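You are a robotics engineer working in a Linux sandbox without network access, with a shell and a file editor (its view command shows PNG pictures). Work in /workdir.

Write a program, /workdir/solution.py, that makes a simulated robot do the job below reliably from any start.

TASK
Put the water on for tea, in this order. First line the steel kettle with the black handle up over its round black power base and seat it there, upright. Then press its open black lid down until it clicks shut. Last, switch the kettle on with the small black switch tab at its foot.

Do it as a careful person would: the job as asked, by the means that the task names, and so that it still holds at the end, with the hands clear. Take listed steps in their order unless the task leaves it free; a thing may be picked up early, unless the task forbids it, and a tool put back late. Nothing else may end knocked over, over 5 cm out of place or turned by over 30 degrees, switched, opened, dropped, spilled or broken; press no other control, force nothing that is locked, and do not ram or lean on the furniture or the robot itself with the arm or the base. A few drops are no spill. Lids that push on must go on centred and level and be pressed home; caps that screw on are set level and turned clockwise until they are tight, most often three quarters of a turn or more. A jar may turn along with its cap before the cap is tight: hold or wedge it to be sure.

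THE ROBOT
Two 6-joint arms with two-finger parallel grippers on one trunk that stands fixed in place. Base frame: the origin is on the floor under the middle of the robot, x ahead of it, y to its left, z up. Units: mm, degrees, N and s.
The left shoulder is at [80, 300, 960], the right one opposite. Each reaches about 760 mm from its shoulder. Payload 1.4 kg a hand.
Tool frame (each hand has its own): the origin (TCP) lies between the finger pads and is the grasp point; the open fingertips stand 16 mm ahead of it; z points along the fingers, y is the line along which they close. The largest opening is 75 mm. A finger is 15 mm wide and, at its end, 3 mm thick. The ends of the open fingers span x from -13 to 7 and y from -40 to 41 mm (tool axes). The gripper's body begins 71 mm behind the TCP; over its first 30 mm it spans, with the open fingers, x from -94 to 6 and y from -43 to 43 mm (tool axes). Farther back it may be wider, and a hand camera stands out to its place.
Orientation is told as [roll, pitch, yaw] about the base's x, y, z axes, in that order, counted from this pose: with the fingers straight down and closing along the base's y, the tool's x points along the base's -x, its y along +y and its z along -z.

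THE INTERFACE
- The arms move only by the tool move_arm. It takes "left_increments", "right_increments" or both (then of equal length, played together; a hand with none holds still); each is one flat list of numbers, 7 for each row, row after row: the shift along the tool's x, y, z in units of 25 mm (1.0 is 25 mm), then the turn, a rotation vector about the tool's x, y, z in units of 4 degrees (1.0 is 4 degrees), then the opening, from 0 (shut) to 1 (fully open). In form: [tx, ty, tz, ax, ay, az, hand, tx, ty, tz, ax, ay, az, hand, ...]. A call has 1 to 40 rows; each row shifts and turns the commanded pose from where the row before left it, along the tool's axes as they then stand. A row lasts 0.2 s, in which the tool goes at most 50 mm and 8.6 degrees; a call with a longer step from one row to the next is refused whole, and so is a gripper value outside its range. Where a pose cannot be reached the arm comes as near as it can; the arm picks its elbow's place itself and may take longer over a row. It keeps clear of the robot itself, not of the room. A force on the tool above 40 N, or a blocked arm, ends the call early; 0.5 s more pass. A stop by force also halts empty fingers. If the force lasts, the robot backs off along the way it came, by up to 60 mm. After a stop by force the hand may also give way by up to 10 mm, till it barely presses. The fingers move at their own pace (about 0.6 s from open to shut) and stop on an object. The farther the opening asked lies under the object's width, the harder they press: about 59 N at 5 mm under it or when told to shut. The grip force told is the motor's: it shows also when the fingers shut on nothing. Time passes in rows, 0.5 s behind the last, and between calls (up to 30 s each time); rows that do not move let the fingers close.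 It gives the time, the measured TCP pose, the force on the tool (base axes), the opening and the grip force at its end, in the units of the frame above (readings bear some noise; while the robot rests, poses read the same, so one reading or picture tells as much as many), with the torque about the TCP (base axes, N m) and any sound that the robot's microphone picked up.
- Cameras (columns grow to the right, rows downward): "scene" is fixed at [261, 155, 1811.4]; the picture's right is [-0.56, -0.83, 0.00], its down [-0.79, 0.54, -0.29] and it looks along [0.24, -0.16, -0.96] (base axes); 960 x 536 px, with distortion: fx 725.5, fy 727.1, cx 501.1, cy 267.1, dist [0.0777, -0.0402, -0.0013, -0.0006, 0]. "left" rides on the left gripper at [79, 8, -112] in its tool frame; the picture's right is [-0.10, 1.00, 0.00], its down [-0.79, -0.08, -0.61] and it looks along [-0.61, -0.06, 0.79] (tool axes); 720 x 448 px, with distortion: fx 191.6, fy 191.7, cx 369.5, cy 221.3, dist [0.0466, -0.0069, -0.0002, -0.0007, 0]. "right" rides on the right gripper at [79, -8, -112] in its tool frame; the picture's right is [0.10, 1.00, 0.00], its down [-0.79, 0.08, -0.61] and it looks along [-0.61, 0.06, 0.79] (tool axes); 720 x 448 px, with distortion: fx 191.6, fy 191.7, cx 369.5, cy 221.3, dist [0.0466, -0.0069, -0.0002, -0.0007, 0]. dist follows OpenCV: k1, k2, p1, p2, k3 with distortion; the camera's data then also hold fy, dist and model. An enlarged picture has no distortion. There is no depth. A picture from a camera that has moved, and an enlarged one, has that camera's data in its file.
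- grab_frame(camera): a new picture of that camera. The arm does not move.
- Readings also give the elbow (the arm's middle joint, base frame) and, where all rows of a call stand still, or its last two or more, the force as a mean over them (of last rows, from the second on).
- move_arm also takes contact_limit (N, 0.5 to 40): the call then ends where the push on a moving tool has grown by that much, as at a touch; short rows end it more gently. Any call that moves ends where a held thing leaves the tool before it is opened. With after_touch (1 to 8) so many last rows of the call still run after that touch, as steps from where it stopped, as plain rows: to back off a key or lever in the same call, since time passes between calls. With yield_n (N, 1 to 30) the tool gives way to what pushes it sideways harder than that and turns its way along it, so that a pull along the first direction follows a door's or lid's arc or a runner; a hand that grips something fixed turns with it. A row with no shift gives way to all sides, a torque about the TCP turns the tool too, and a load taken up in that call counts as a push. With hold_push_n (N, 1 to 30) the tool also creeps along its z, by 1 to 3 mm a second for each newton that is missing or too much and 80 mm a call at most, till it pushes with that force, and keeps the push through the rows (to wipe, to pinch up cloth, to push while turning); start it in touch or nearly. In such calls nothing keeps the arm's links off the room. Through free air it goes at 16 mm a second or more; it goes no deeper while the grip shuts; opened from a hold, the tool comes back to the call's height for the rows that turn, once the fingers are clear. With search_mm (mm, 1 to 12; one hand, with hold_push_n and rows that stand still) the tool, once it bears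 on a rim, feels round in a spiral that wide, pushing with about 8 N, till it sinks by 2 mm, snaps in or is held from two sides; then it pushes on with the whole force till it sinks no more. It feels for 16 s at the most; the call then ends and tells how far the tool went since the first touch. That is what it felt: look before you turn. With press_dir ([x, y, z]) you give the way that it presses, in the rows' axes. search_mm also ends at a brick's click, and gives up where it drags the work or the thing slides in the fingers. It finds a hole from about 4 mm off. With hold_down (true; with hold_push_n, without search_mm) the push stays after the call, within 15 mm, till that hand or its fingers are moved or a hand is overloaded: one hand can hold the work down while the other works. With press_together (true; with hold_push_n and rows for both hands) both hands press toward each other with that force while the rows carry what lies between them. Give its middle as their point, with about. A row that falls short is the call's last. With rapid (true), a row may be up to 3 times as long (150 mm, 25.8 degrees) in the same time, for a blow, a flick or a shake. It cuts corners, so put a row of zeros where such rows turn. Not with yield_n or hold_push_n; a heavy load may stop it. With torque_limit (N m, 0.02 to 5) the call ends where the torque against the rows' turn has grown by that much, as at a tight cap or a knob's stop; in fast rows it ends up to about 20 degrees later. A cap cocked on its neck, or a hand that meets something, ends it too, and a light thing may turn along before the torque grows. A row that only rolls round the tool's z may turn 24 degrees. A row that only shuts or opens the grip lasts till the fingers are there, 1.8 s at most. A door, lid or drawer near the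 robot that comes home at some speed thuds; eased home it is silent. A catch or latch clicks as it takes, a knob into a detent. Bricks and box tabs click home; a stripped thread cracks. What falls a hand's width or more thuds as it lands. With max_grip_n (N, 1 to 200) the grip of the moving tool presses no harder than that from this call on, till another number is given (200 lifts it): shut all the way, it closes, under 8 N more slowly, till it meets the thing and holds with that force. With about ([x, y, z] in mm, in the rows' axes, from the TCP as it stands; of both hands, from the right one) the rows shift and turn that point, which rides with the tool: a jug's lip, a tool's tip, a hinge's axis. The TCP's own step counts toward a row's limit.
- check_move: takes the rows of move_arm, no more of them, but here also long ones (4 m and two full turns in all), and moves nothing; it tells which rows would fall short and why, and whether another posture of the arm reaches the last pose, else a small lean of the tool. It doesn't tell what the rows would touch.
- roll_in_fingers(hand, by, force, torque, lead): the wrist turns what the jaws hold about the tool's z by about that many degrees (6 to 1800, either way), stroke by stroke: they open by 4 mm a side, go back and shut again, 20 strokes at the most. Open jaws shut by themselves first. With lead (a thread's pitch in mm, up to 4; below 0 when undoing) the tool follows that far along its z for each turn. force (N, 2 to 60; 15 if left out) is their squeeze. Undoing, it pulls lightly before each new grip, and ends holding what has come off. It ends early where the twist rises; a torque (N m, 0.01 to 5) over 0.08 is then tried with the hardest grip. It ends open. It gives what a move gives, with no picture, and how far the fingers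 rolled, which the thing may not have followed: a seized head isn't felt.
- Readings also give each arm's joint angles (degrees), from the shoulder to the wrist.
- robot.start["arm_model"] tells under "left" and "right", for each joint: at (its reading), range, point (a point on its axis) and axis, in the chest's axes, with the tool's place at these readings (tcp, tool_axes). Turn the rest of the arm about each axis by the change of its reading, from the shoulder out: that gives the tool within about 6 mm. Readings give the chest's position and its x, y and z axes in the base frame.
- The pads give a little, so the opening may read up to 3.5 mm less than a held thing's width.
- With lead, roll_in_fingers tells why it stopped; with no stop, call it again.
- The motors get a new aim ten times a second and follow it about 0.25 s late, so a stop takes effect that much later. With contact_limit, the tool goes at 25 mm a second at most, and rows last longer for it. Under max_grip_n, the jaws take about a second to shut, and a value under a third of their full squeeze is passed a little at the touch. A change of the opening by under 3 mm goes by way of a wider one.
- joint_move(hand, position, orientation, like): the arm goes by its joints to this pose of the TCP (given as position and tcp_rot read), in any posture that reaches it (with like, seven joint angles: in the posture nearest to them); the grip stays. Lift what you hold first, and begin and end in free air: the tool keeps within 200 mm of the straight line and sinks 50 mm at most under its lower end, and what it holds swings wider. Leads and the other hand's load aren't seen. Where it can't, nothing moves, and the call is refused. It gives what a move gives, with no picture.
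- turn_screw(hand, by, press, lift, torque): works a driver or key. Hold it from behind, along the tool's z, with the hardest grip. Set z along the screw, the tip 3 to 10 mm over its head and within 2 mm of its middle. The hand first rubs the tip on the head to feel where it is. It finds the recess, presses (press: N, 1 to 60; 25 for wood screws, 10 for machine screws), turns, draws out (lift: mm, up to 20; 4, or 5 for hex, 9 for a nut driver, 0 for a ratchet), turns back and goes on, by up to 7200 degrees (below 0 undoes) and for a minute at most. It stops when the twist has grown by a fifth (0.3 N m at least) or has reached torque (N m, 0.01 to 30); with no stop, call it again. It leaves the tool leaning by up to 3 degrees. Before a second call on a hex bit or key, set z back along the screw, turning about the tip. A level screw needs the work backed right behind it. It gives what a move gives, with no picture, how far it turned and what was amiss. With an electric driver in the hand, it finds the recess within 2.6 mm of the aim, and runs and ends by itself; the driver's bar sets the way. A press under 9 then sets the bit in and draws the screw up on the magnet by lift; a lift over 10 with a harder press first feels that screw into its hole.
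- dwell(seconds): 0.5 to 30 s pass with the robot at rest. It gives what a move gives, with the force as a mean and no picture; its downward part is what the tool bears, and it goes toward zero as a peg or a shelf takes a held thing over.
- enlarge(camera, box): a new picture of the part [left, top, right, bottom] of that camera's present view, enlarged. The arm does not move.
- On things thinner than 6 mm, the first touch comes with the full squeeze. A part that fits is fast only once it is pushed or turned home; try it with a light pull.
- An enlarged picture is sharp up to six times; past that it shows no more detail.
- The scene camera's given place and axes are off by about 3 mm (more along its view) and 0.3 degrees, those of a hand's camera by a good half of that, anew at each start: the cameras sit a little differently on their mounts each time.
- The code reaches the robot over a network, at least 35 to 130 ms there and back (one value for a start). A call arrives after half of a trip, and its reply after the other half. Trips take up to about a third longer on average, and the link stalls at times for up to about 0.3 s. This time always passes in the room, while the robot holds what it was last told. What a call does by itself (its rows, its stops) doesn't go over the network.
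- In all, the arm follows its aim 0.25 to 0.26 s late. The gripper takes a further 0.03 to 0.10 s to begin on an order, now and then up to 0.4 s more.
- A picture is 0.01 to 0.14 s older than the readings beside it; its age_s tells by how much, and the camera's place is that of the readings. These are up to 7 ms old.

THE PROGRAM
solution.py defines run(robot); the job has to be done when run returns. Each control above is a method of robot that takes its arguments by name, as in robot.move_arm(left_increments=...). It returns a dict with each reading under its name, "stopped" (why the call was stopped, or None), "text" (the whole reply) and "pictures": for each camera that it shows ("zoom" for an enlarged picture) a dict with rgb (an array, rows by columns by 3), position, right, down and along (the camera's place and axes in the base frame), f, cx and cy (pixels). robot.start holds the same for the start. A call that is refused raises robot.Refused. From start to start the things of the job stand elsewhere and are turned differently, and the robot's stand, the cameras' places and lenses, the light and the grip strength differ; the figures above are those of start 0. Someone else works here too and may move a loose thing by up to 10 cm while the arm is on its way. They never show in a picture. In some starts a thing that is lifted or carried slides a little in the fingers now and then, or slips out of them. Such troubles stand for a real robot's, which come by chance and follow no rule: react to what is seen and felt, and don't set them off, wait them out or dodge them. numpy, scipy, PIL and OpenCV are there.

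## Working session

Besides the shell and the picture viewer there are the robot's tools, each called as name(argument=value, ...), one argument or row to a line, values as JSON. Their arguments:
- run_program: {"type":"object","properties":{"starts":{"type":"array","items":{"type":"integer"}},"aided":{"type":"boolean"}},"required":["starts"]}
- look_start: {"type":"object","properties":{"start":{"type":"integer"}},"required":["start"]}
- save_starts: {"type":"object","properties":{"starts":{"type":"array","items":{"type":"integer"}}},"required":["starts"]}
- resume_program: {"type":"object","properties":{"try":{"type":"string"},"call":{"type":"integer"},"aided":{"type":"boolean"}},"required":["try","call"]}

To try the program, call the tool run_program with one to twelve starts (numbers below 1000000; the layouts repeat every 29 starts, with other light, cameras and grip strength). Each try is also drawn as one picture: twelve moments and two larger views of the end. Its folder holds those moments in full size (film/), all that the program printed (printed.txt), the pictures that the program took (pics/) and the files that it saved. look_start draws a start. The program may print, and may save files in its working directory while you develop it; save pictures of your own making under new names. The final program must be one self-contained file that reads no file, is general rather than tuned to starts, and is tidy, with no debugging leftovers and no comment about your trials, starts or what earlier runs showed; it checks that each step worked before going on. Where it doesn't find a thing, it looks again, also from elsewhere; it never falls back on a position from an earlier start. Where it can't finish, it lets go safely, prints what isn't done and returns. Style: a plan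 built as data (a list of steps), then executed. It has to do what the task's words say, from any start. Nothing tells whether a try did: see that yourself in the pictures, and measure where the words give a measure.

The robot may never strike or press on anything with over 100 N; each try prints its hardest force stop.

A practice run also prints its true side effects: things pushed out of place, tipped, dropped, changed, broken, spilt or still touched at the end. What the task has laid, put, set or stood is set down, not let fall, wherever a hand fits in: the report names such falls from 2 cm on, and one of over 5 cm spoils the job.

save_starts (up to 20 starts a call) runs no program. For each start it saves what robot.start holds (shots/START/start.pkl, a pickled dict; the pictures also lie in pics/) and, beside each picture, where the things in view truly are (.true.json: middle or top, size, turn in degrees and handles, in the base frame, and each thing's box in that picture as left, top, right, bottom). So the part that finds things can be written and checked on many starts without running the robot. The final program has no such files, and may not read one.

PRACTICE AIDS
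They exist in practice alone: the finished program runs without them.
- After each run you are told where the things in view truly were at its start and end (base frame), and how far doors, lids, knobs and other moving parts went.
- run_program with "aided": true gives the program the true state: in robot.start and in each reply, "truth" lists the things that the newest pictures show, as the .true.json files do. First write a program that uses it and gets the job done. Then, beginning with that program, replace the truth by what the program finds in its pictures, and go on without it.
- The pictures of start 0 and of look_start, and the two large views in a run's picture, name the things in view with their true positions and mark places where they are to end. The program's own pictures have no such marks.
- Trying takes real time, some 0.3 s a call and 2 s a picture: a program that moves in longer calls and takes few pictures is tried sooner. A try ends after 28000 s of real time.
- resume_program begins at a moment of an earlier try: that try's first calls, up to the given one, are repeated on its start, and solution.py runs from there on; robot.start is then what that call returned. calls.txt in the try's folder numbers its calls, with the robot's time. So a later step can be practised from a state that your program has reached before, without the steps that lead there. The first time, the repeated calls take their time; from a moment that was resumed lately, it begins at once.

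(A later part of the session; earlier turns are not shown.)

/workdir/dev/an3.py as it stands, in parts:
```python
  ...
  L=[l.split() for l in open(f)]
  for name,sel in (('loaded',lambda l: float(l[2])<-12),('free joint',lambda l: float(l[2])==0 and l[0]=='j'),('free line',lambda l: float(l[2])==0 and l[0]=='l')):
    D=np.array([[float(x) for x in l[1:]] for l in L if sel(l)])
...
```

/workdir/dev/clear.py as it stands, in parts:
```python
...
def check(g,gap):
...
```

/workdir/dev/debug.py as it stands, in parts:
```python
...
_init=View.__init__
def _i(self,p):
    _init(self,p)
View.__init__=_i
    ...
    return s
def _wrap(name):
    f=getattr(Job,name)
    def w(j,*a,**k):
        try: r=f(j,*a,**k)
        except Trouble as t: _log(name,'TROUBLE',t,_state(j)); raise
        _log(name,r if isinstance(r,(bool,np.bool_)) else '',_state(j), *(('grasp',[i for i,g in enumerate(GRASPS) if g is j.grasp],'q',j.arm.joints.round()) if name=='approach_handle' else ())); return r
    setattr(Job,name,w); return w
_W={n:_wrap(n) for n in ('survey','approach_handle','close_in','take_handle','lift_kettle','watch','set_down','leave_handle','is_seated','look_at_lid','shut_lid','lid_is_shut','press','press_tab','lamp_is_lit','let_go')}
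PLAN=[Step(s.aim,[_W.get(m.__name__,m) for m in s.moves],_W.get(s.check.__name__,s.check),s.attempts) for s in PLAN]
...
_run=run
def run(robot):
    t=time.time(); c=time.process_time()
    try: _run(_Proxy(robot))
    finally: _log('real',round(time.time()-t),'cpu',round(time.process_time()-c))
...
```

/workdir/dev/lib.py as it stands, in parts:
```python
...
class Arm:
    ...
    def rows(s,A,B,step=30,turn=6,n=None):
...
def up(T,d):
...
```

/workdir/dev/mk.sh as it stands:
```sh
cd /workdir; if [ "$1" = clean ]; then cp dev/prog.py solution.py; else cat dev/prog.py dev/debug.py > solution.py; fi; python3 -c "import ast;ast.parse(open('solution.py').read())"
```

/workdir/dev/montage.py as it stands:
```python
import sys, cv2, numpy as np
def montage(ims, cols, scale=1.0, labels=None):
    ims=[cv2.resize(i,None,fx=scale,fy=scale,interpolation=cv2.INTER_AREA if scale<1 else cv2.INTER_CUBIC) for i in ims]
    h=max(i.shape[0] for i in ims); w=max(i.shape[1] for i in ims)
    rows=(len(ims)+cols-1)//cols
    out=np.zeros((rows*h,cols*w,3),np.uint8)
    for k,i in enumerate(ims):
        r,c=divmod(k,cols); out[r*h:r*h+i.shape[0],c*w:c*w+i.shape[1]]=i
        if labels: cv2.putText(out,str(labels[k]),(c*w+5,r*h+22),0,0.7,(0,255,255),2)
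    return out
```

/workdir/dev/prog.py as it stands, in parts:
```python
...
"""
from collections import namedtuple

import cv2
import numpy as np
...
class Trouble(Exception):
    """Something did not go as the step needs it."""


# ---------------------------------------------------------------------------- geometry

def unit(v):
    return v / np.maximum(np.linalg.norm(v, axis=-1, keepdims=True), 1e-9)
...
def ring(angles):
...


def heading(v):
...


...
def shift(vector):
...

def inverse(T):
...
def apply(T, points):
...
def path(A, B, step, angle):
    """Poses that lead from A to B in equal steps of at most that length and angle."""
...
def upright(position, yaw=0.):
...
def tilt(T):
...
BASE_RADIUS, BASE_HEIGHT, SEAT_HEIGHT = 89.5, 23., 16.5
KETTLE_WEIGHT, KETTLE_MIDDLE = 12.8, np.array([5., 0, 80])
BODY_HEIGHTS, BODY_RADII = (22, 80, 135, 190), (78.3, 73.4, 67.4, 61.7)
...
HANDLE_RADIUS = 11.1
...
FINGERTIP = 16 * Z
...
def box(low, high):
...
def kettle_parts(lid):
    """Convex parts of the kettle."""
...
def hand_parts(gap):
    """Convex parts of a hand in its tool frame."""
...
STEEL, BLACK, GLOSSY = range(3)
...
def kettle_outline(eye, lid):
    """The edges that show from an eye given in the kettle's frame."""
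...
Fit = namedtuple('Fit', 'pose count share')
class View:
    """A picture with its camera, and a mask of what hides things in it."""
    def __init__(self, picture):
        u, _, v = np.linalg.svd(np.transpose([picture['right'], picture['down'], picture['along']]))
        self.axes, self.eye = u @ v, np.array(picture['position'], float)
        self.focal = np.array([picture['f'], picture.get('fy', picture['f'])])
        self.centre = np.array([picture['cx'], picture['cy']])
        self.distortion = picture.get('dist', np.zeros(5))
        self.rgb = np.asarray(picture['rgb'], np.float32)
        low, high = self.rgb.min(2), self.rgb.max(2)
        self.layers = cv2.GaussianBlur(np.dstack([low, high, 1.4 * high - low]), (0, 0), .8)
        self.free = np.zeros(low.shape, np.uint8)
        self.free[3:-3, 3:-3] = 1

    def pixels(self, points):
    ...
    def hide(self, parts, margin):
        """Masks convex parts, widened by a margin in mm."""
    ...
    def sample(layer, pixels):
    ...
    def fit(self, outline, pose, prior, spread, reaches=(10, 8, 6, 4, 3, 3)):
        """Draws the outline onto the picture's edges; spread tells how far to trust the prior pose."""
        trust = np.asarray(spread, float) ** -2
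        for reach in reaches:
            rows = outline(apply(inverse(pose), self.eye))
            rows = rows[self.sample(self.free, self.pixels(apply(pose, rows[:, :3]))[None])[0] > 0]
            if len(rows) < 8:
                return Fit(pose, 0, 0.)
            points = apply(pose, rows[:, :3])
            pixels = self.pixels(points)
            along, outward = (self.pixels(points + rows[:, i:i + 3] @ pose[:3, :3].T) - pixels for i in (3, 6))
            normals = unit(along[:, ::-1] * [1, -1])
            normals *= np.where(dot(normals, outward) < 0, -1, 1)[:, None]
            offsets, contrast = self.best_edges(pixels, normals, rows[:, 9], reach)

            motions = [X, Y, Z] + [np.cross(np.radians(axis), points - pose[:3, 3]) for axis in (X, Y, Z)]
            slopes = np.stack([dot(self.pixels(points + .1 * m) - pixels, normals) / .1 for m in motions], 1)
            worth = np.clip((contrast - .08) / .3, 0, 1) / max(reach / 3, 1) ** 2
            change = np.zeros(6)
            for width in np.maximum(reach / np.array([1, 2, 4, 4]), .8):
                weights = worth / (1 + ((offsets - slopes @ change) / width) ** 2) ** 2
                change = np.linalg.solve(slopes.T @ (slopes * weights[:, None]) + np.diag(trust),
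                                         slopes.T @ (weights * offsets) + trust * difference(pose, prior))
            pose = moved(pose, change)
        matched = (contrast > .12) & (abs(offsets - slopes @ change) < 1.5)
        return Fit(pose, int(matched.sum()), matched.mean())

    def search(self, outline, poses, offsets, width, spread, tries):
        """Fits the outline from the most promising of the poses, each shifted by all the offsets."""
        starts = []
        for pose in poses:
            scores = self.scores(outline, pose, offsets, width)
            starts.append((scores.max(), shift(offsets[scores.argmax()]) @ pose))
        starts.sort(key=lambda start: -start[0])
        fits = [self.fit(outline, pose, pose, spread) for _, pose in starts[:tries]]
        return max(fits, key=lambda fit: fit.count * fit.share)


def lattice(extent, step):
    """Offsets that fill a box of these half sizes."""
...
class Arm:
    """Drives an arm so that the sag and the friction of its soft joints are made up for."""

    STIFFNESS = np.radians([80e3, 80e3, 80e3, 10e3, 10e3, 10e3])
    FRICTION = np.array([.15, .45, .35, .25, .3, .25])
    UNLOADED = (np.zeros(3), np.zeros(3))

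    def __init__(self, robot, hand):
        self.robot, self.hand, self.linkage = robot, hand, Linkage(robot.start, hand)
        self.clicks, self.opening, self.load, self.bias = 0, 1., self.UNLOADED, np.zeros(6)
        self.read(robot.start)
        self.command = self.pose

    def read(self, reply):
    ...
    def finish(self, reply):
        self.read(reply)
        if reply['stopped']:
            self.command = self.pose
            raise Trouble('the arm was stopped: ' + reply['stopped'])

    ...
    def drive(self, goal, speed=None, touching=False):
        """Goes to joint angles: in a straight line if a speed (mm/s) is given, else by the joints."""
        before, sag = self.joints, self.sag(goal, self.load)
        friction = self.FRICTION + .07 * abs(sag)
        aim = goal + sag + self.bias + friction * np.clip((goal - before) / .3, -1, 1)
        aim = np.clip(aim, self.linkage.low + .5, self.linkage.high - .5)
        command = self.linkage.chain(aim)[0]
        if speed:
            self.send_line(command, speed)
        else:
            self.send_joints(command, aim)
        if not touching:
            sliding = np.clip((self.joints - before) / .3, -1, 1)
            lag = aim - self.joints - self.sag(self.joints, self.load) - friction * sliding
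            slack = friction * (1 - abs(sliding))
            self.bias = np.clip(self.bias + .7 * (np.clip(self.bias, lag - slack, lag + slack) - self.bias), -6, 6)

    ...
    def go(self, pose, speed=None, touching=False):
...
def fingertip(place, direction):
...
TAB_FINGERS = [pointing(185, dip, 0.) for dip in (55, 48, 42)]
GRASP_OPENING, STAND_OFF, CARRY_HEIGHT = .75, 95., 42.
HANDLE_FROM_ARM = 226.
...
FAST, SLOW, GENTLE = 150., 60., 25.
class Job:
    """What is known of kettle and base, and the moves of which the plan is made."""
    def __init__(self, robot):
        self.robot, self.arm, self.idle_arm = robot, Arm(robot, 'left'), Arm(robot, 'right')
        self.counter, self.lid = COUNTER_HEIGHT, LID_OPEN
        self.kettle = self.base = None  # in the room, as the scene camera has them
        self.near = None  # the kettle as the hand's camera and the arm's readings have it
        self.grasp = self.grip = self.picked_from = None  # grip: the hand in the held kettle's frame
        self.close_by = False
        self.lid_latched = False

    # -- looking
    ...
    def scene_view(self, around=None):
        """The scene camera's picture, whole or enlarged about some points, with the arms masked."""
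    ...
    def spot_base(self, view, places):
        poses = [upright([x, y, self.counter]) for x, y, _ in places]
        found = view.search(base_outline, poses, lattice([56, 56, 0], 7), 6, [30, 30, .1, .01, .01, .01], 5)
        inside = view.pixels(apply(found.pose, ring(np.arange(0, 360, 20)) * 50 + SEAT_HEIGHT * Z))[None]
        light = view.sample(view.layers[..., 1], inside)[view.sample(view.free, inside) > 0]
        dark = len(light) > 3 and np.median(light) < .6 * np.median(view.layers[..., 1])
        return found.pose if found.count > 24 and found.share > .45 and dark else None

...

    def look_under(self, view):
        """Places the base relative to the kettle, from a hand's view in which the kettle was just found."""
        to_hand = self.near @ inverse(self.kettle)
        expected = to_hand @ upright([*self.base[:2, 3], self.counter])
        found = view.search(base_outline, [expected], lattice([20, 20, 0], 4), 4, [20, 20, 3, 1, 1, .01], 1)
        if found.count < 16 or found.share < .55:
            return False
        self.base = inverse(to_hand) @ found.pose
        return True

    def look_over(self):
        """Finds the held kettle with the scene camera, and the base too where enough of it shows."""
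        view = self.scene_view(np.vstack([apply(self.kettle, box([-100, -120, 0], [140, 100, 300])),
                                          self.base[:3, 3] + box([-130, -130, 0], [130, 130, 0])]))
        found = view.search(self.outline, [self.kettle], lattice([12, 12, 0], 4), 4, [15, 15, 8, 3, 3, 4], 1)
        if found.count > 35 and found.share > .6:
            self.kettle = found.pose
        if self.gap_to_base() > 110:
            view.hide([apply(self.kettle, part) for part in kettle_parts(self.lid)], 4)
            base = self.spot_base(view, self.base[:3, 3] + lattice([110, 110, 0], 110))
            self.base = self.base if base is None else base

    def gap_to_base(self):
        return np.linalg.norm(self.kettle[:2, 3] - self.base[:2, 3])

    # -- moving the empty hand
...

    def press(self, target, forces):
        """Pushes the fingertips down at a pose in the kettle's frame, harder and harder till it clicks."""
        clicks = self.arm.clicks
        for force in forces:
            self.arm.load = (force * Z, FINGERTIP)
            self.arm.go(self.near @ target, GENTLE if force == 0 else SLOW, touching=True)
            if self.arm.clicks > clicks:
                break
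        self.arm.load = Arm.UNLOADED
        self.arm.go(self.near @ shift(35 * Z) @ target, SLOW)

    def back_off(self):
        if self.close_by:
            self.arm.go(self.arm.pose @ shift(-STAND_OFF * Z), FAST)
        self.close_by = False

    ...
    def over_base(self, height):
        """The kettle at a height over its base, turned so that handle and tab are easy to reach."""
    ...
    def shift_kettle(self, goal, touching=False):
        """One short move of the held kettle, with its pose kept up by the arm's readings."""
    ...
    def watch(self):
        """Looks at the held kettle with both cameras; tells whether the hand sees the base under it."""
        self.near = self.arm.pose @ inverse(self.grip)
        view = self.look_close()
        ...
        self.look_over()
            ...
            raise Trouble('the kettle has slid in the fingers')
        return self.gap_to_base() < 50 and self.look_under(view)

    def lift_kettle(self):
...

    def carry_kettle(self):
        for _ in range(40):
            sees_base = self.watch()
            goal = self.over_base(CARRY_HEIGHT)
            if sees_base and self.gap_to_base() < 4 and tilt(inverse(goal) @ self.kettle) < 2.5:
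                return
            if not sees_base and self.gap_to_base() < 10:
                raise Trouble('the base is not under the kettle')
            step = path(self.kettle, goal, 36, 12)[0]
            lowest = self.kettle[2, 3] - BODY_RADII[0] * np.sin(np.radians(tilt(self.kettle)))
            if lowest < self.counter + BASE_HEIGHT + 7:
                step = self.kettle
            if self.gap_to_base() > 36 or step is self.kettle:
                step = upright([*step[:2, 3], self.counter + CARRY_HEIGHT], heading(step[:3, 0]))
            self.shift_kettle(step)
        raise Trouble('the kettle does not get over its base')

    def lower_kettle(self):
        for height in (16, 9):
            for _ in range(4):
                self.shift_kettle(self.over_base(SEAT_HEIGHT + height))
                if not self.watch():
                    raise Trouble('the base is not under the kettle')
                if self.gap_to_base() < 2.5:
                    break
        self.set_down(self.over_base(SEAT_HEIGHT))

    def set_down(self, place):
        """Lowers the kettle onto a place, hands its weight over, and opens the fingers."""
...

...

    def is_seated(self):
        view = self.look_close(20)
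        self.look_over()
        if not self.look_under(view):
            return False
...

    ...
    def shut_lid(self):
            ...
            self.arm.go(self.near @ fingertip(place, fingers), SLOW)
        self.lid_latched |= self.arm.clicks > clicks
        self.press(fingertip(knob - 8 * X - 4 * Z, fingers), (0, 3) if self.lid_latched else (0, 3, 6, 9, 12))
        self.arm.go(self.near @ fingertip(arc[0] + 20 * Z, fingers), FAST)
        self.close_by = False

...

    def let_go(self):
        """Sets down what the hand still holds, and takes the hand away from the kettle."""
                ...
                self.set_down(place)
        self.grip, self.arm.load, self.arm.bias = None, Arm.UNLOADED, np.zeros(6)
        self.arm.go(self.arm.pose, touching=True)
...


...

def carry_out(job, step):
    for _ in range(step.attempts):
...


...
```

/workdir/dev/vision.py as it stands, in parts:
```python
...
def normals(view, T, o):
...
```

View /workdir/view/mp.png

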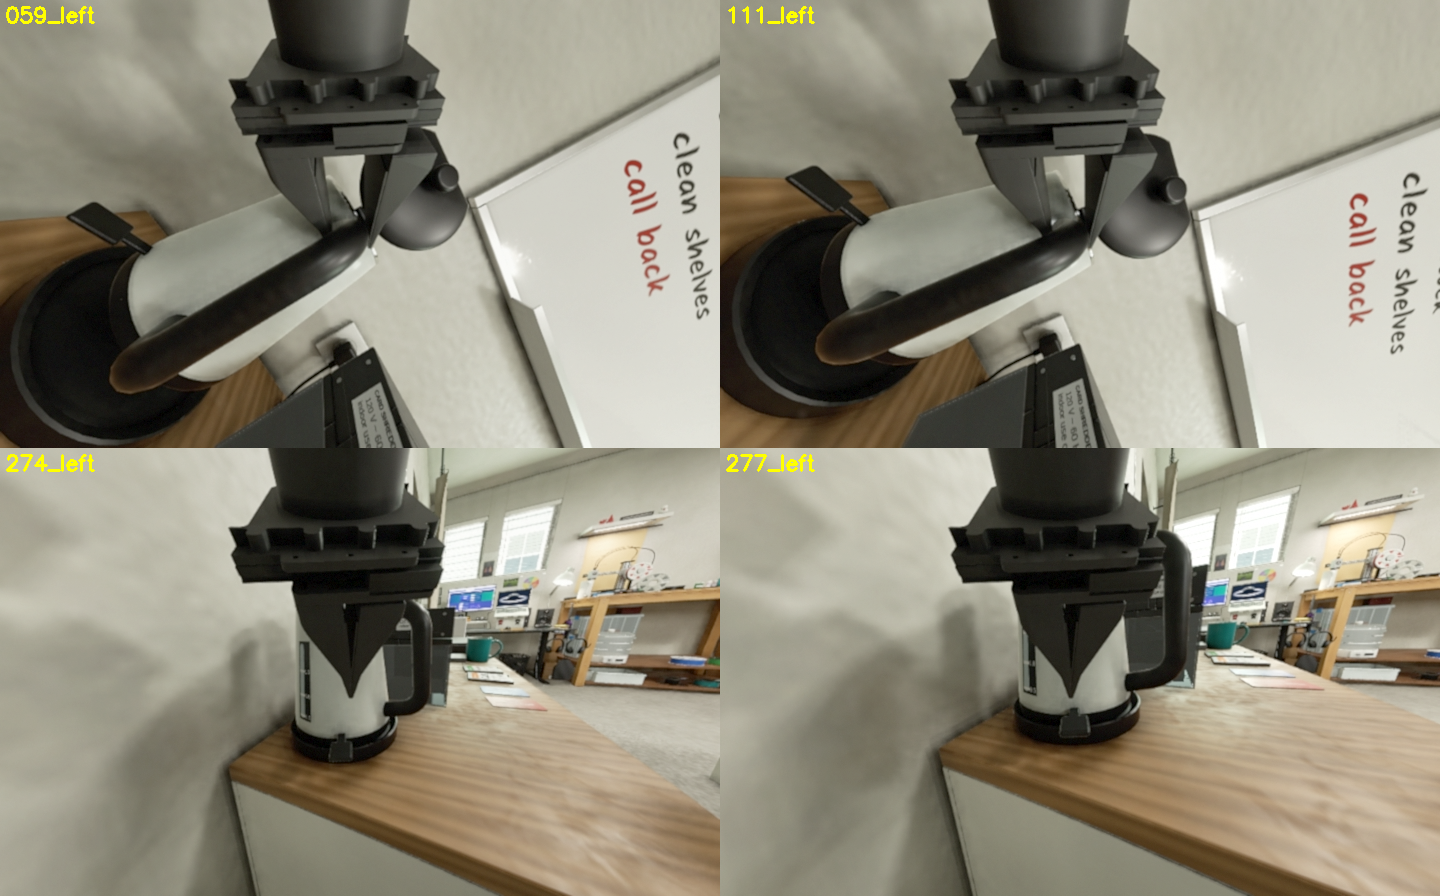

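```bash
cd /workdir; python3 - <<'E'
s=open('dev/prog.py').read()
def rep(a,b):
    global s
    assert s.count(a)==1,(s.count(a),a)
    s=s.replace(a,b)
rep("KETTLE_WEIGHT, KETTLE_MIDDLE = 12.8,","KETTLE_WEIGHT, KETTLE_MIDDLE = 11.2,")
rep("    FRICTION = np.array([.15, .45, .35, .25, .3, .25])\n","    FRICTION = np.array([.15, .62, .42, .3, .2, .25])\n    LOAD_FRICTION = np.array([.08, .08, .08, .01, .01, .01])\n")
rep("self.FRICTION + .07 * abs(sag)","self.FRICTION + self.LOAD_FRICTION * abs(sag)")
rep("self.bias + .7 * (np.clip","self.bias + .5 * (np.clip")
rep("GRASP_OPENING, STAND_OFF, CARRY_HEIGHT = .75, 95., 42.","GRASP_OPENING, STAND_OFF, CARRY_HEIGHT = .75, 95., 38.")
# black on black
rep("""        self.free = np.zeros(low.shape, np.uint8)
""","""        self.darkness = .6 * np.median(high)
        self.free = np.zeros(low.shape, np.uint8)
""")
rep("""        return Fit(pose, int(matched.sum()), matched.mean())
""","""        lightest = self.sample(self.layers[..., 1], pixels[:, None] + normals[:, None] * np.c_[-2:3]).max(1)
        black_on_black = (rows[:, 9] == BLACK) & (lightest < self.darkness) & ~matched
        return Fit(pose, int(matched.sum()), matched.sum() / max(np.sum(~black_on_black), 1))
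""")
rep('''        """Fits the outline from the most promising of the poses, each shifted by all the offsets."""''',
    '''        """Fits the outline from the first pose, and from the most promising of all poses and offsets."""''')
rep("for _, pose in starts[:tries]]","for _, pose in [(0, poses[0])] + starts[:tries]]")
rep("""        light = view.sample(view.layers[..., 1], inside)[view.sample(view.free, inside) > 0]
        dark = len(light) > 3 and np.median(light) < .6 * np.median(view.layers[..., 1])
""","""        light = view.sample(view.layers[..., 1], inside)[view.sample(view.free, inside) > 0]
        dark = len(light) > 3 and np.median(light) < view.darkness
""")
a=s.index("    def look_under(self, view):"); b=s.index("    def gap_to_base(self):")
s=s[:a]+'''    def look_under(self, view):
        """Places the base relative to the kettle, from a hand's view in which the kettle was just found."""
        to_hand = self.near @ inverse(self.kettle)
        expected = to_hand @ upright([*self.base[:2, 3], self.counter])
        for extent, count, share in ((20, 16, .55), (110, 26, .7)):
            found = view.search(base_outline, [expected], lattice([extent, extent, 0], 4), 4,
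                                [20, 20, 3, 1, 1, .01], 1)
            if found.count >= count and found.share > share:
                self.base = inverse(to_hand) @ found.pose
                return True
        return False

    def look_over(self):
        """Finds the kettle with the scene camera, and the base too unless the kettle hides it."""
        view = self.scene_view(np.vstack([apply(self.kettle, box([-100, -120, 0], [140, 100, 300])),
                                          self.base[:3, 3] + box([-150, -150, 0], [150, 150, 0])]))
        found = view.search(self.outline, [self.kettle], lattice([12, 12, 0], 4), 4, [15, 15, 8, 3, 3, 4], 1)
        if found.count > 35 and found.share > .6:
            self.kettle = found.pose
        if self.gap_to_base() > 110 or self.misses > 1:
            view.hide([apply(self.kettle, part) for part in kettle_parts(self.lid)], 4)
            base = self.spot_base(view, self.base[:3, 3] + lattice([110, 110, 0], 110))
            self.base = self.base if base is None else base

'''+s[b:]
rep("""        self.close_by = False
        self.lid_latched = False
""","""        self.misses = 0  # looks in a row that did not show the base under the kettle
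        self.close_by = False
""")
a=s.index("    def press(self, target, forces):"); b=s.index("    def back_off(self):")
s=s[:a]+'''    def press(self, target, forces):
        """Pushes the fingertips down at a pose in the kettle's frame, ever harder till it clicks or holds."""
        clicks = self.arm.clicks
        with suppress(Stopped):
            for force in forces:
                self.arm.load = (force * Z, FINGERTIP)
                self.arm.go(self.near @ target, GENTLE if force == 0 else SLOW, touching=True)
                if self.arm.clicks > clicks:
                    break
        self.arm.load = Arm.UNLOADED
        self.arm.go(self.near @ shift(35 * Z) @ target, SLOW)

'''+s[b:]
rep("from collections import namedtuple\n","from collections import namedtuple\nfrom contextlib import suppress\n")
rep('''    """Something did not go as the step needs it."""
''','''    """Something did not go as the step needs it."""


class Stopped(Trouble):
    """The arm has met something that does not give way."""
''')
rep("raise Trouble('the arm was stopped: ' + reply['stopped'])","raise Stopped(reply['stopped'])")
rep("""        return self.gap_to_base() < 50 and self.look_under(view)
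""","""        sees_base = self.gap_to_base() < 50 and self.look_under(view)
        self.misses = self.misses + 1 if self.gap_to_base() < 25 and not sees_base else 0
        if self.misses > 4:
            raise Trouble('the base is not under the kettle')
        return sees_base
""")
a=s.index("    def carry_kettle(self):"); b=s.index("    def set_down(self, place):")
s=s[:a]+'''    def carry_kettle(self):
        \"\"\"Carries the kettle over and brings it down in stages, as long as it is seen to be lined up.\"\"\"
        tries_when_low = 0
        for _ in range(60):
            sees_base = self.watch()
            gap, seat = self.gap_to_base(), inverse(self.over_base(SEAT_HEIGHT)) @ self.kettle
            low = seat[2, 3] < 14
            tries_when_low += low
            if sees_base and low and gap < 2 + .4 * tries_when_low and tilt(seat) < 2.5:
                return
            if gap < 8 and self.misses < 2:
                self.shift_kettle(self.over_base(SEAT_HEIGHT + 9 if sees_base else CARRY_HEIGHT))
                continue
            lowest = self.kettle[2, 3] - BODY_RADII[0] * np.sin(np.radians(tilt(self.kettle)))
            clear = gap < 16 or lowest > self.counter + BASE_HEIGHT + 5
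            step = path(self.kettle, self.over_base(CARRY_HEIGHT), 36, 12)[0] if clear else self.kettle
            if gap > 36 or not clear:
                step = upright([*step[:2, 3], self.counter + CARRY_HEIGHT], heading(step[:3, 0]))
            self.shift_kettle(step)
        raise Trouble('the kettle does not get over its base')

    def lower_kettle(self):
        self.set_down(self.over_base(SEAT_HEIGHT))

'''+s[b:]
rep("""    def is_seated(self):
        view""","""    def is_seated(self):
        if self.near is None or self.gap_to_base() > 25:
            return False
        view""")
rep("""        self.lid_latched |= self.arm.clicks > clicks
        self.press(fingertip(knob - 8 * X - 4 * Z, fingers), (0, 3) if self.lid_latched else (0, 3, 6, 9, 12))
""","""        self.press(fingertip(knob - 8 * X - 4 * Z, fingers), (0, 3) if self.arm.clicks > clicks else (0, 3, 6, 9))
""")
a=s.index("    def let_go(self):"); b=s.index("        self.grip, self.arm.load, self.arm.bias = None")
s=s[:a]+'''    def put_aside(self):
        """Sets the held kettle down where it surely stands: on the base, beside it, or where it came from."""
        if self.gap_to_base() < 8 and not self.misses:
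            place = self.over_base(SEAT_HEIGHT)
        elif self.gap_to_base() > 2 * BASE_RADIUS:
            place = upright([*self.kettle[:2, 3], self.counter], heading(self.kettle[:3, 0]))
        else:
            place = self.picked_from
        for pose in path(self.kettle, shift((self.kettle[2, 3] - place[2, 3]) * Z) @ place, 36, 12):
            self.shift_kettle(pose)
        self.set_down(place)

    def let_go(self):
        """Sets down what the hand still holds, and takes the hand away from the kettle."""
        if self.grip is not None and self.arm.gap > HANDLE_RADIUS:
            self.put_aside()
'''+s[b:]
a=s.index("def carry_out(job, step):"); b=s.index("def run(robot):")
s=s[:a]+'''def attempt(job, moves, aim):
    """Makes the moves up to the first trouble; tells whether there was none."""
    try:
        for move in moves:
            move(job)
    except Trouble as trouble:
        print(f'While trying to {aim}: {trouble}.')
        return False
    return True


def carry_out(job, step):
    for _ in range(step.attempts):
        if not attempt(job, step.moves, step.aim):
            attempt(job, [Job.let_go], 'let go')
        with suppress(Trouble):
            if step.check(job):
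                return True
        attempt(job, [Job.back_off], 'back off')
    return False


'''+s[b:]
open('dev/prog.py','w').write(s)

d=open('dev/debug.py').read()
d+='''
_LK=[]
_lc=Job.look_close
def _lc2(j,*a):
    rec=dict(near=j.near.copy(),pose=j.arm.pose.copy(),gap=j.arm.gap,lid=j.lid,t=_S['r']['time_s'],held=j.grip is not None,kettle=j.kettle,base=j.base,counter=j.counter)
    try: v=_lc(j,*a); rec['found']=j.near.copy(); return v
    finally:
        p=dict(_S['pic']); p['rgb']=cv2.imencode('.png',np.asarray(p['rgb'],np.uint8))[1]; rec['pic']=p; _LK.append(rec); pickle.dump(_LK,open('looks.pkl','wb'))
Job.look_close=_lc2
'''
d=d.replace("def _i(self,p):\n    _init(self,p)","def _i(self,p):\n    _S['pic']=p; _init(self,p)")
d=d.replace("def _wrap(name):","def _wrap(name):\n    if not hasattr(Job,name): return None")
open('dev/debug.py','w').write(d)
E
sh dev/mk.sh
```

```text
(no output)
```

run_program(
  starts=[12,7,3],
  aided=true,
)

```text
start 12: the program ran to its end; ended at 102 s after 112 calls; force stops 0; side effects: none; picture: runs/024_start12/film.png
truly, at the start (base frame, mm): kettle middle [507.0, 47.0, 858.0], turned -147.0 degrees; kettle base top [726.0, 223.0, 777.0], turned 121.0 degrees; kettle lid middle [489.0, 34.0, 1016.0], turned to 81.8 degrees (shut 0.0, open 82.0); kettle switch middle [434.0, 114.0, 782.0], turned to 0.0 degrees (shut 0.0, open 14.0); gym card middle [669.0, -132.0, 761.0], turned -130.0 degrees; kettle base middle [726.0, 223.0, 771.0], turned -149.0 degrees; library card middle [722.0, -185.0, 761.0], turned -135.0 degrees; old drive middle [799.0, -247.0, 765.0], turned -50.0 degrees
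truly, at the end (base frame, mm): kettle middle [701.0, 203.0, 874.0], turned -140.0 degrees; kettle lid middle [723.0, 220.0, 975.0], turned to -0.0 degrees (shut 0.0, open 82.0); kettle switch middle [622.0, 261.0, 789.0], turned to 14.0 degrees (shut 0.0, open 14.0); kettle base middle [726.0, 223.0, 771.0], turned -149.0 degrees; gym card middle [669.0, -132.0, 761.0], turned -130.0 degrees; library card middle [722.0, -185.0, 761.0], turned -135.0 degrees; old drive middle [799.0, -247.0, 765.0], turned -50.0 degrees; card shredder middle [834.0, -14.0, 860.0], turned -45.0 degrees
truly, parts that move: kettle lid turns from 0 (shut) to 82 (open) degrees: 81.8 at the start, -0 to 81.9 on the way, -0 at the end; kettle switch turns from 0 (shut) to 14 (open) degrees: 0 at the start, 0 to 14 on the way, 14 at the end; card shredder power button slides from 0 (shut) to 2 (open) mm: -0 at the start, -0 to -0 on the way, -0 at the end
The kettle is on its base, shut and switched on.

start 7: the program ran to its end; ended at 242 s after 294 calls; force stops 0; side effects: none; picture: runs/024_start7/film.png
truly, at the start (base frame, mm): kettle middle [512.0, -93.0, 858.0], turned 141.0 degrees; kettle base top [704.0, 52.0, 777.0], turned 111.0 degrees; kettle lid middle [495.0, -79.0, 1016.0], turned to 81.8 degrees (shut 0.0, open 82.0); kettle switch middle [554.0, -2.0, 782.0], turned to 0.0 degrees (shut 0.0, open 14.0); gym card middle [622.0, -226.0, 761.0], turned -130.0 degrees; library card middle [675.0, -279.0, 761.0], turned -135.0 degrees; kettle base middle [704.0, 52.0, 771.0], turned -159.0 degrees; old drive middle [799.0, -389.0, 765.0], turned -50.0 degrees
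truly, at the end (base frame, mm): kettle middle [671.0, 40.0, 874.0], turned -155.0 degrees; kettle lid middle [697.0, 51.0, 975.0], turned to -0.0 degrees (shut 0.0, open 82.0); kettle switch middle [610.0, 117.0, 789.0], turned to 14.0 degrees (shut 0.0, open 14.0); gym card middle [622.0, -226.0, 761.0], turned -130.0 degrees; library card middle [675.0, -279.0, 761.0], turned -135.0 degrees; kettle base middle [701.0, 52.0, 771.0], turned -159.0 degrees; old drive middle [799.0, -389.0, 765.0], turned -50.0 degrees
truly, parts that move: kettle lid turns from 0 (shut) to 82 (open) degrees: 81.8 at the start, -0 to 82 on the way, -0 at the end; kettle switch turns from 0 (shut) to 14 (open) degrees: 0 at the start, 0 to 14 on the way, 14 at the end; card shredder power button slides from 0 (shut) to 2 (open) mm: -0 at the start, -0 to -0 on the way, -0 at the end
The kettle is on its base, shut and switched on.

start 3: the program ran to its end; ended at 106 s after 108 calls; force stops 0; side effects: none; picture: runs/024_start3/film.png
truly, at the start (base frame, mm): kettle middle [550.0, 77.0, 858.0], turned -149.0 degrees; kettle base top [733.0, 267.0, 777.0], turned -125.0 degrees; kettle lid middle [532.0, 66.0, 1016.0], turned to 81.8 degrees (shut 0.0, open 82.0); kettle switch middle [480.0, 148.0, 782.0], turned to 0.0 degrees (shut 0.0, open 14.0); gym card middle [665.0, -127.0, 761.0], turned -130.0 degrees; kettle base middle [733.0, 267.0, 771.0], turned -35.0 degrees; library card middle [718.0, -180.0, 761.0], turned -135.0 degrees; old drive middle [799.0, -247.0, 765.0], turned -50.0 degrees
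truly, at the end (base frame, mm): kettle middle [709.0, 241.0, 874.0], turned -140.0 degrees; kettle lid middle [730.0, 259.0, 975.0], turned to -0.0 degrees (shut 0.0, open 82.0); kettle switch middle [629.0, 299.0, 789.0], turned to 14.0 degrees (shut 0.0, open 14.0); kettle base middle [733.0, 267.0, 771.0], turned -35.0 degrees; gym card middle [665.0, -127.0, 761.0], turned -130.0 degrees; library card middle [718.0, -180.0, 761.0], turned -135.0 degrees; old drive middle [799.0, -247.0, 765.0], turned -50.0 degrees
truly, parts that move: kettle lid turns from 0 (shut) to 82 (open) degrees: 81.8 at the start, -0 to 82 on the way, -0 at the end; kettle switch turns from 0 (shut) to 14 (open) degrees: 0 at the start, 0 to 14 on the way, 14 at the end; card shredder power button slides from 0 (shut) to 2 (open) mm: -0 at the start, -0 to -0 on the way, -0 at the end
The kettle is on its base, shut and switched on.
```

```bash
cd /workdir; cat > dev/lg.py <<'E'
import sys,glob,re
# lg.py run [from to] : compact log
t0=float(sys.argv[2]) if len(sys.argv)>2 else 0; t1=float(sys.argv[3]) if len(sys.argv)>3 else 1e9
for f in sorted(glob.glob(f'/workdir/runs/{sys.argv[1]}*/log.txt')):
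    if re.search(r'start\d+$',sys.argv[1]) and not f.split('/')[-2]==sys.argv[1]: continue
    print('==',f.split('/')[-2])
    for l in open(f):
        m=re.match(r'\[(\d+)s\]',l)
        if m and not t0<=int(m.group(1))<=t1: continue
        l=re.sub(r' +',' ',l.strip()).replace('[ ','[').replace(' ]',']')
        l=re.sub(r' bias .*','',l); l=l.replace(' lid 82','').replace(' tilt ',' t').replace('true h ','T h').replace('est h ','E h').replace(' off ',' ').replace('/0.','/.')
        if l.split()[1]=='watch':
            l=re.sub(r' \| hand .*? slid',' s',l).replace('watch ','w').replace('True','+').replace('False','-')
            l=re.sub(r' gap 2\d\.\d','',l)
        elif l.split()[1] in('close_in','look_at_lid','lid_is_shut','press','press_tab','shut_lid','lamp_is_lit','leave_handle'): l=re.sub(r'\| E .*?\| hand','| hand',l)
        print(l)
E
python3 dev/lg.py 024_start3 36 82; python3 dev/lg.py 024_start7 30 110; python3 dev/an3.py 024 | grep loaded
```

```text
== 024_start3
[36s] w- K97/.92 K106/1.00 B41/.46 | T h50 t2.1 [-151.4 -178.3] | E h51 t2.0/.0 [-152.9 -178.1] s [-2.7 2.5 -1.8]
[38s] w- K97/.92 K104/1.00 B39/.43 | T h39 t0.2 [-128. -151.7] | E h40 t0.3/.0 [-129.6 -152.2] s [-2.6 2.5 -1.8]
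[40s] w- K97/.92 K100/1.00 B41/.53 | T h36 t0.2 [-107.2 -127.1] | E h37 t0.1/.0 [-109. -126.8] s [-2.5 2.6 -1.9]
[42s] w- K97/.90 K96/1.00 B31/.48 | T h36 t0.2 [-86.1 -102.] | E h38 t0.2/.0 [-86.3 -107.3] s [-2.7 2.6 -1.8]
[44s] w- K97/.90 K92/1.00 | T h36 t0.2 [-63.7 -74.9] | E h38 t0.2/.0 [-64.3 -80.] s [-2.6 2.6 -1.8]
[46s] w- K101/.94 K87/.99 | T h36 t0.3 [-42.6 -50.] | E h37 t0.3/.0 [-42.9 -54.9] s [-2.6 2.8 -1.8]
[47s] w+ K100/.94 K86/.99 B19/.90 | T h37 t0.2 [-21.1 -23.1] | E h38 t0.0/.2 [-22.1 -25.3] s [-2.6 2.9 -1.8]
[49s] w+ K99/.93 K83/.98 B38/.93 | T h37 t0.0 [0.6 0.7] | E h35 t0.1/1.0 [1.8 1.1] s [-2.6 2.9 -1.8]
[50s] w+ K100/.93 K86/.93 B37/.88 | T h27 t0.8 [-0.5 -2.3] | E h26 t0.6/.7 [-0.1 -1.1] s [-2.6 2.8 -1.6]
[58s] set_down | T h16 t0.1 [0. -5.9] | E h12 t1.2/.7 [-3.4 1.8] | hand [93.2 -3. 176.2]
[61s] leave_handle K97/.94 | T h16 t0.1 [0. -5.9] | hand [169. -59. 204.1]
[61s] is_seated True K104/.99 K116/.98 B41/.98 | T h16 t0.1 [0. -5.9] | E h15 t0.5/1.0 [0.9 -3.7] | hand [164.1 -62.5 208.1]
[68s] look_at_lid K127/1.00 K127/.99 | T h16 t0.1 [0. -5.9] | hand [174.1 -8.2 300.]
[75s] close_in K124/.98 K127/1.00 | T h16 t0.1 [0. -5.9] | hand [124.6 -7.6 285.]
[77s] reply ['heard: click']
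== 024_start7
[30s] close_in K80/.78 K77/.78 | T h-0 t0.0 [-167.4 -164.6] | hand [97.6 -0.1 180.8]
[32s] take_handle K84/.79 | T h0 t0.1 [-167.9 -164.8] | E h0 t0.3/.0 [-166. -167.1] | hand [95.1 -2.3 179.9] slid [-1.1 1.9 -0.3] gap 25.6
[34s] lift_kettle | T h1 t1.4 [-173.5 -162.1] | E h9 t0.4/.0 [-166.2 -167.7] | hand [96.1 -2. 188.1] slid [-1.1 1.9 -0.3] gap 25.6
[34s] w- K85/.81 K97/1.00 B66/.73 | T h1 t1.4 [-173.5 -162.1] | E h-1 t1.4/.0 [-172.7 -163.6] s [-1.2 2.4 -0.5]
[36s] w- K87/.84 K93/.85 B70/.78 | T h50 t1.9 [-169.5 -166.] | E h48 t2.0/.0 [-168. -167.9] s [-1.2 2.2 -0.3]
[38s] w- K87/.85 K102/1.00 B71/.79 | T h37 t0.0 [-142.3 -138.5] | E h34 t0.2/.0 [-142. -140.3] s [-1.3 2.3 -0.5]
[40s] w- K87/.88 K103/.94 B58/.74 | T h41 t0.7 [-119.1 -117.6] | E h38 t0.5/.0 [-117.8 -118.8] s [-1.4 2.2 -0.4]
[42s] w- K91/.92 K109/1.00 B54/.82 | T h41 t0.2 [-94.3 -91.7] | E h37 t0.2/.0 [-92.7 -92.2] s [-1.4 2.3 -0.5]
[44s] w- K92/.93 K105/.99 | T h43 t0.2 [-70.9 -68.2] | E h38 t0.2/.0 [-69.1 -68.1] s [-1.2 2.4 -0.3]
[45s] w- K93/.93 K92/.94 | T h45 t0.5 [-48.3 -46.] | E h42 t0.3/.0 [-47.8 -46.6] s [-1.3 2.4 -0.4]
[47s] w+ K90/.89 K93/.95 B21/.78 | T h44 t0.7 [-24. -22.6] | E h41 t0.5/.8 [-20.7 -21.] s [-1.3 2.5 -0.4]
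[48s] w+ K91/.87 K89/.95 B33/.82 | T h41 t1.1 [-3.2 -2.3] | E h37 t1.0/.1 [-0.8 -1.5] s [-1.4 2.5 -0.4]
[50s] w+ K92/.89 K91/.96 B34/.77 | T h26 t1.0 [-5.6 0.7] | E h23 t1.1/.2 [-2.5 0.7] s [-1.2 2.5 -0.4]
[57s] set_down | T h16 t0.2 [-3.4 0.3] | E h7 t1.2/.2 [-3.7 3.2] | hand [94.4 -3. 180.]
[60s] leave_handle K91/.95 | T h16 t0.2 [-3.4 0.3] | hand [165.2 -66. 199.]
[60s] is_seated False K106/.98 K121/.97 B38/.88 | T h16 t0.2 [-3.4 0.3] | E h11 t0.5/.6 [1.4 1.6] | hand [161.5 -70.1 202.3]
[60s] survey B42/.95 | T h16 t0.2 [-3.4 0.3] | E h10 t0.5/.6 [0.9 2.] | hand [161.5 -70.1 202.3]
[64s] survey B42/.95 | T h16 t0.2 [-3.4 0.3] | E h10 t0.5/.6 [0.9 2.] | hand [202.7 -119.9 404.1]
[65s] approach_handle | T h16 t0.2 [-3.4 0.3] | E h10 t0.5/.6 [0.9 2.] | hand [173.5 -72.6 203.9] grasp [0] q [27. 21. 129. -49. 97. 81.]
[69s] close_in K102/.96 K106/.97 | T h16 t0.2 [-3.4 0.3] | hand [138.3 -34.8 187.8]
[71s] close_in K100/.97 | T h16 t0.2 [-3.4 0.3] | hand [111.6 -12.5 181.3]
[72s] close_in K87/.93 | T h16 t0.2 [-3.4 0.3] | hand [97.9 1.5 179.3]
[75s] take_handle K84/.94 | T h16 t0.1 [-5.4 1.7] | E h10 t0.5/.6 [0.9 2.] | hand [94.3 -1.9 179.8] slid [-1.2 1.4 -3.7] gap 25.5
[77s] lift_kettle | T h18 t0.6 [-7.2 2.] | E h22 t0.6/.6 [5.1 2.7] | hand [93.3 -2.3 190.1] slid [-1.2 1.4 -3.7] gap 25.4
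[77s] w+ K83/.93 K92/.96 B31/.82 | T h17 t0.8 [-7.8 2.3] | E h14 t1.4/.5 [-4.4 2.4] s [-1.3 2. -3.6]
[79s] w+ K81/.88 K98/.98 B36/.82 | T h32 t2.1 [0.2 1.2] | E h28 t1.7/.4 [2.1 1.7] s [-1.6 2.2 -3.7]
[86s] set_down | T h16 t0.2 [-4.7 0.2] | E h5 t1.6/.4 [-6.8 -0.7] | hand [95.2 -1.7 178.7]
[89s] leave_handle K80/.94 | T h16 t0.2 [-4.7 0.2] | hand [163.9 -66.2 198.5]
[89s] is_seated False K103/.98 K119/.94 B34/.87 | T h16 t0.2 [-4.7 0.2] | E h10 t0.6/.6 [0.7 2.2] | hand [161.6 -70.8 202.5]
[89s] survey B41/.93 | T h16 t0.2 [-4.7 0.2] | E h10 t0.5/.6 [0.2 2.4] | hand [161.6 -70.8 202.5]
[92s] survey B42/.95 | T h16 t0.2 [-4.7 0.2] | E h10 t0.5/.6 [0.2 2.4] | hand [201.5 -120.3 404.2]
[94s] approach_handle | T h16 t0.2 [-4.7 0.2] | E h10 t0.5/.6 [0.2 2.4] | hand [173.8 -73.5 201.8] grasp [0] q [27. 21. 130. -49. 98. 81.]
[101s] close_in K102/.94 K108/.96 K102/.96 | T h16 t0.2 [-4.7 0.2] | hand [136.2 -37.2 186.9]
[103s] close_in K101/.97 | T h16 t0.2 [-4.7 0.2] | hand [112.4 -12.5 182.]Traceback (most recent call last):
  File "/workdir/dev/an3.py", line 8, in <module>
    before,aim,after,sag,bias=(D[:,2+6*i:8+6*i] for i in range(5)); out=[]
    ^^^^^^^^^^^^^^^^^^^^^^^^^
  File "/workdir/dev/an3.py", line 8, in <genexpr>
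    before,aim,after,sag,bias=(D[:,2+6*i:8+6*i] for i in range(5)); out=[]
                               ~^^^^^^^^^^^^^^^
IndexError: too many indices for array: array is 1-dimensional, but 2 were indexed
```

```bash
cd /workdir; sed -i 's/float(l\[2\])<-12/float(l[2])<-11/' dev/an3.py dev/an2.py; python3 dev/an3.py 024 | grep loaded
cat > dev/lk.py <<'E'
import sys,pickle,glob; sys.path.insert(0,'/workdir/dev')
from prog import *
from montage import montage
np.set_printoptions(precision=1,suppress=True,linewidth=200)
def looks(run): return pickle.load(open(glob.glob(f'/workdir/runs/{run}')[0]+'/looks.pkl','rb'))
def view_of(r):
    p=dict(r['pic']); p['rgb']=cv2.imdecode(p['rgb'],1); v=View(p); v.hide([apply(r['pose'],x) for x in hand_parts(r['gap'])],1.5); return v
def at(L,t): return min(L,key=lambda r:abs(r['t']-t))
def crop(v,pts,marks,size=520,gam=.55):
    px=np.clip(v.pixels(pts),0,[719,447]); c=(px.min(0)+px.max(0))/2; h=max(np.ptp(px,axis=0))/2+12; s=size/2/h
    M=np.array([[-s,0,size/2+s*c[0]],[0,-s,size/2+s*c[1]]]); im=cv2.warpAffine((255*(v.rgb[...,::-1]/255)**gam).astype(np.uint8).copy(),M,(size,size),flags=cv2.INTER_CUBIC)
    for P,col in marks:
        for q in v.pixels(P)@M[:,:2].T+M[:,2]: cv2.circle(im,(int(q[0]*16),int(q[1]*16)),16,col,-1,cv2.LINE_AA,4)
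    return im
if __name__=='__main__':
    ims=[];lab=[]
    for run,t,off,h in (('024_start7',60.4,(-3.4,.3),16.3),('024_start7',48.4,(-3.2,-2.3),41),('024_start3',61.3,(0,-5.9),16.3),('024_start3',49,(.6,.7),37)):
        L=looks(run); r=at(L,t); v=view_of(r); K=r['found']
        B=K@inverse(r['kettle'])@shift(r['kettle'][:3,3]-[*off,h])
        o=ring(np.arange(0,360,8.)); lo,hi=apply(B,o*89.5),apply(B,o*89.5+23*Z)
        ims.append(crop(v,np.vstack([lo,hi]),[(lo,(0,0,255)),(hi,(0,255,0)),(apply(K,kettle_outline(apply(inverse(K),v.eye),82.)[:,:3]),(255,128,0))],700)); lab.append(f'{run} {r["t"]}')
    cv2.imwrite('/workdir/view/mp.png',montage(ims,2,1.,lab))
E
python3 dev/lk.py
```

```text
024_start12 loaded j1 mid +0.09 f 0.14 sd 0.08 | j2 mid +0.12 f 0.90 sd 0.19 | j3 mid +0.03 f 0.79 sd 0.05 | j4 mid +0.73 f 0.71 sd 0.17 | j5 mid +0.20 f 0.33 sd 0.14 | j6 mid +0.45 f 0.48 sd 0.16
024_start3 loaded j1 mid +0.07 f 0.14 sd 0.11 | j2 mid +0.10 f 0.91 sd 0.05 | j3 mid +0.07 f 0.74 sd 0.13 | j4 mid +1.32 f 0.62 sd 0.28 | j5 mid +0.28 f 0.14 sd 0.16 | j6 mid +0.04 f 0.22 sd 0.11
024_start7 loaded j1 mid -0.04 f 0.14 sd 0.06 | j2 mid -0.01 f 1.18 sd 0.10 | j3 mid -0.01 f 0.78 sd 0.10 | j4 mid +0.66 f 0.69 sd 0.33 | j5 mid -0.07 f 0.10 sd 0.21 | j6 mid +1.09 f 0.26 sd 0.15
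```

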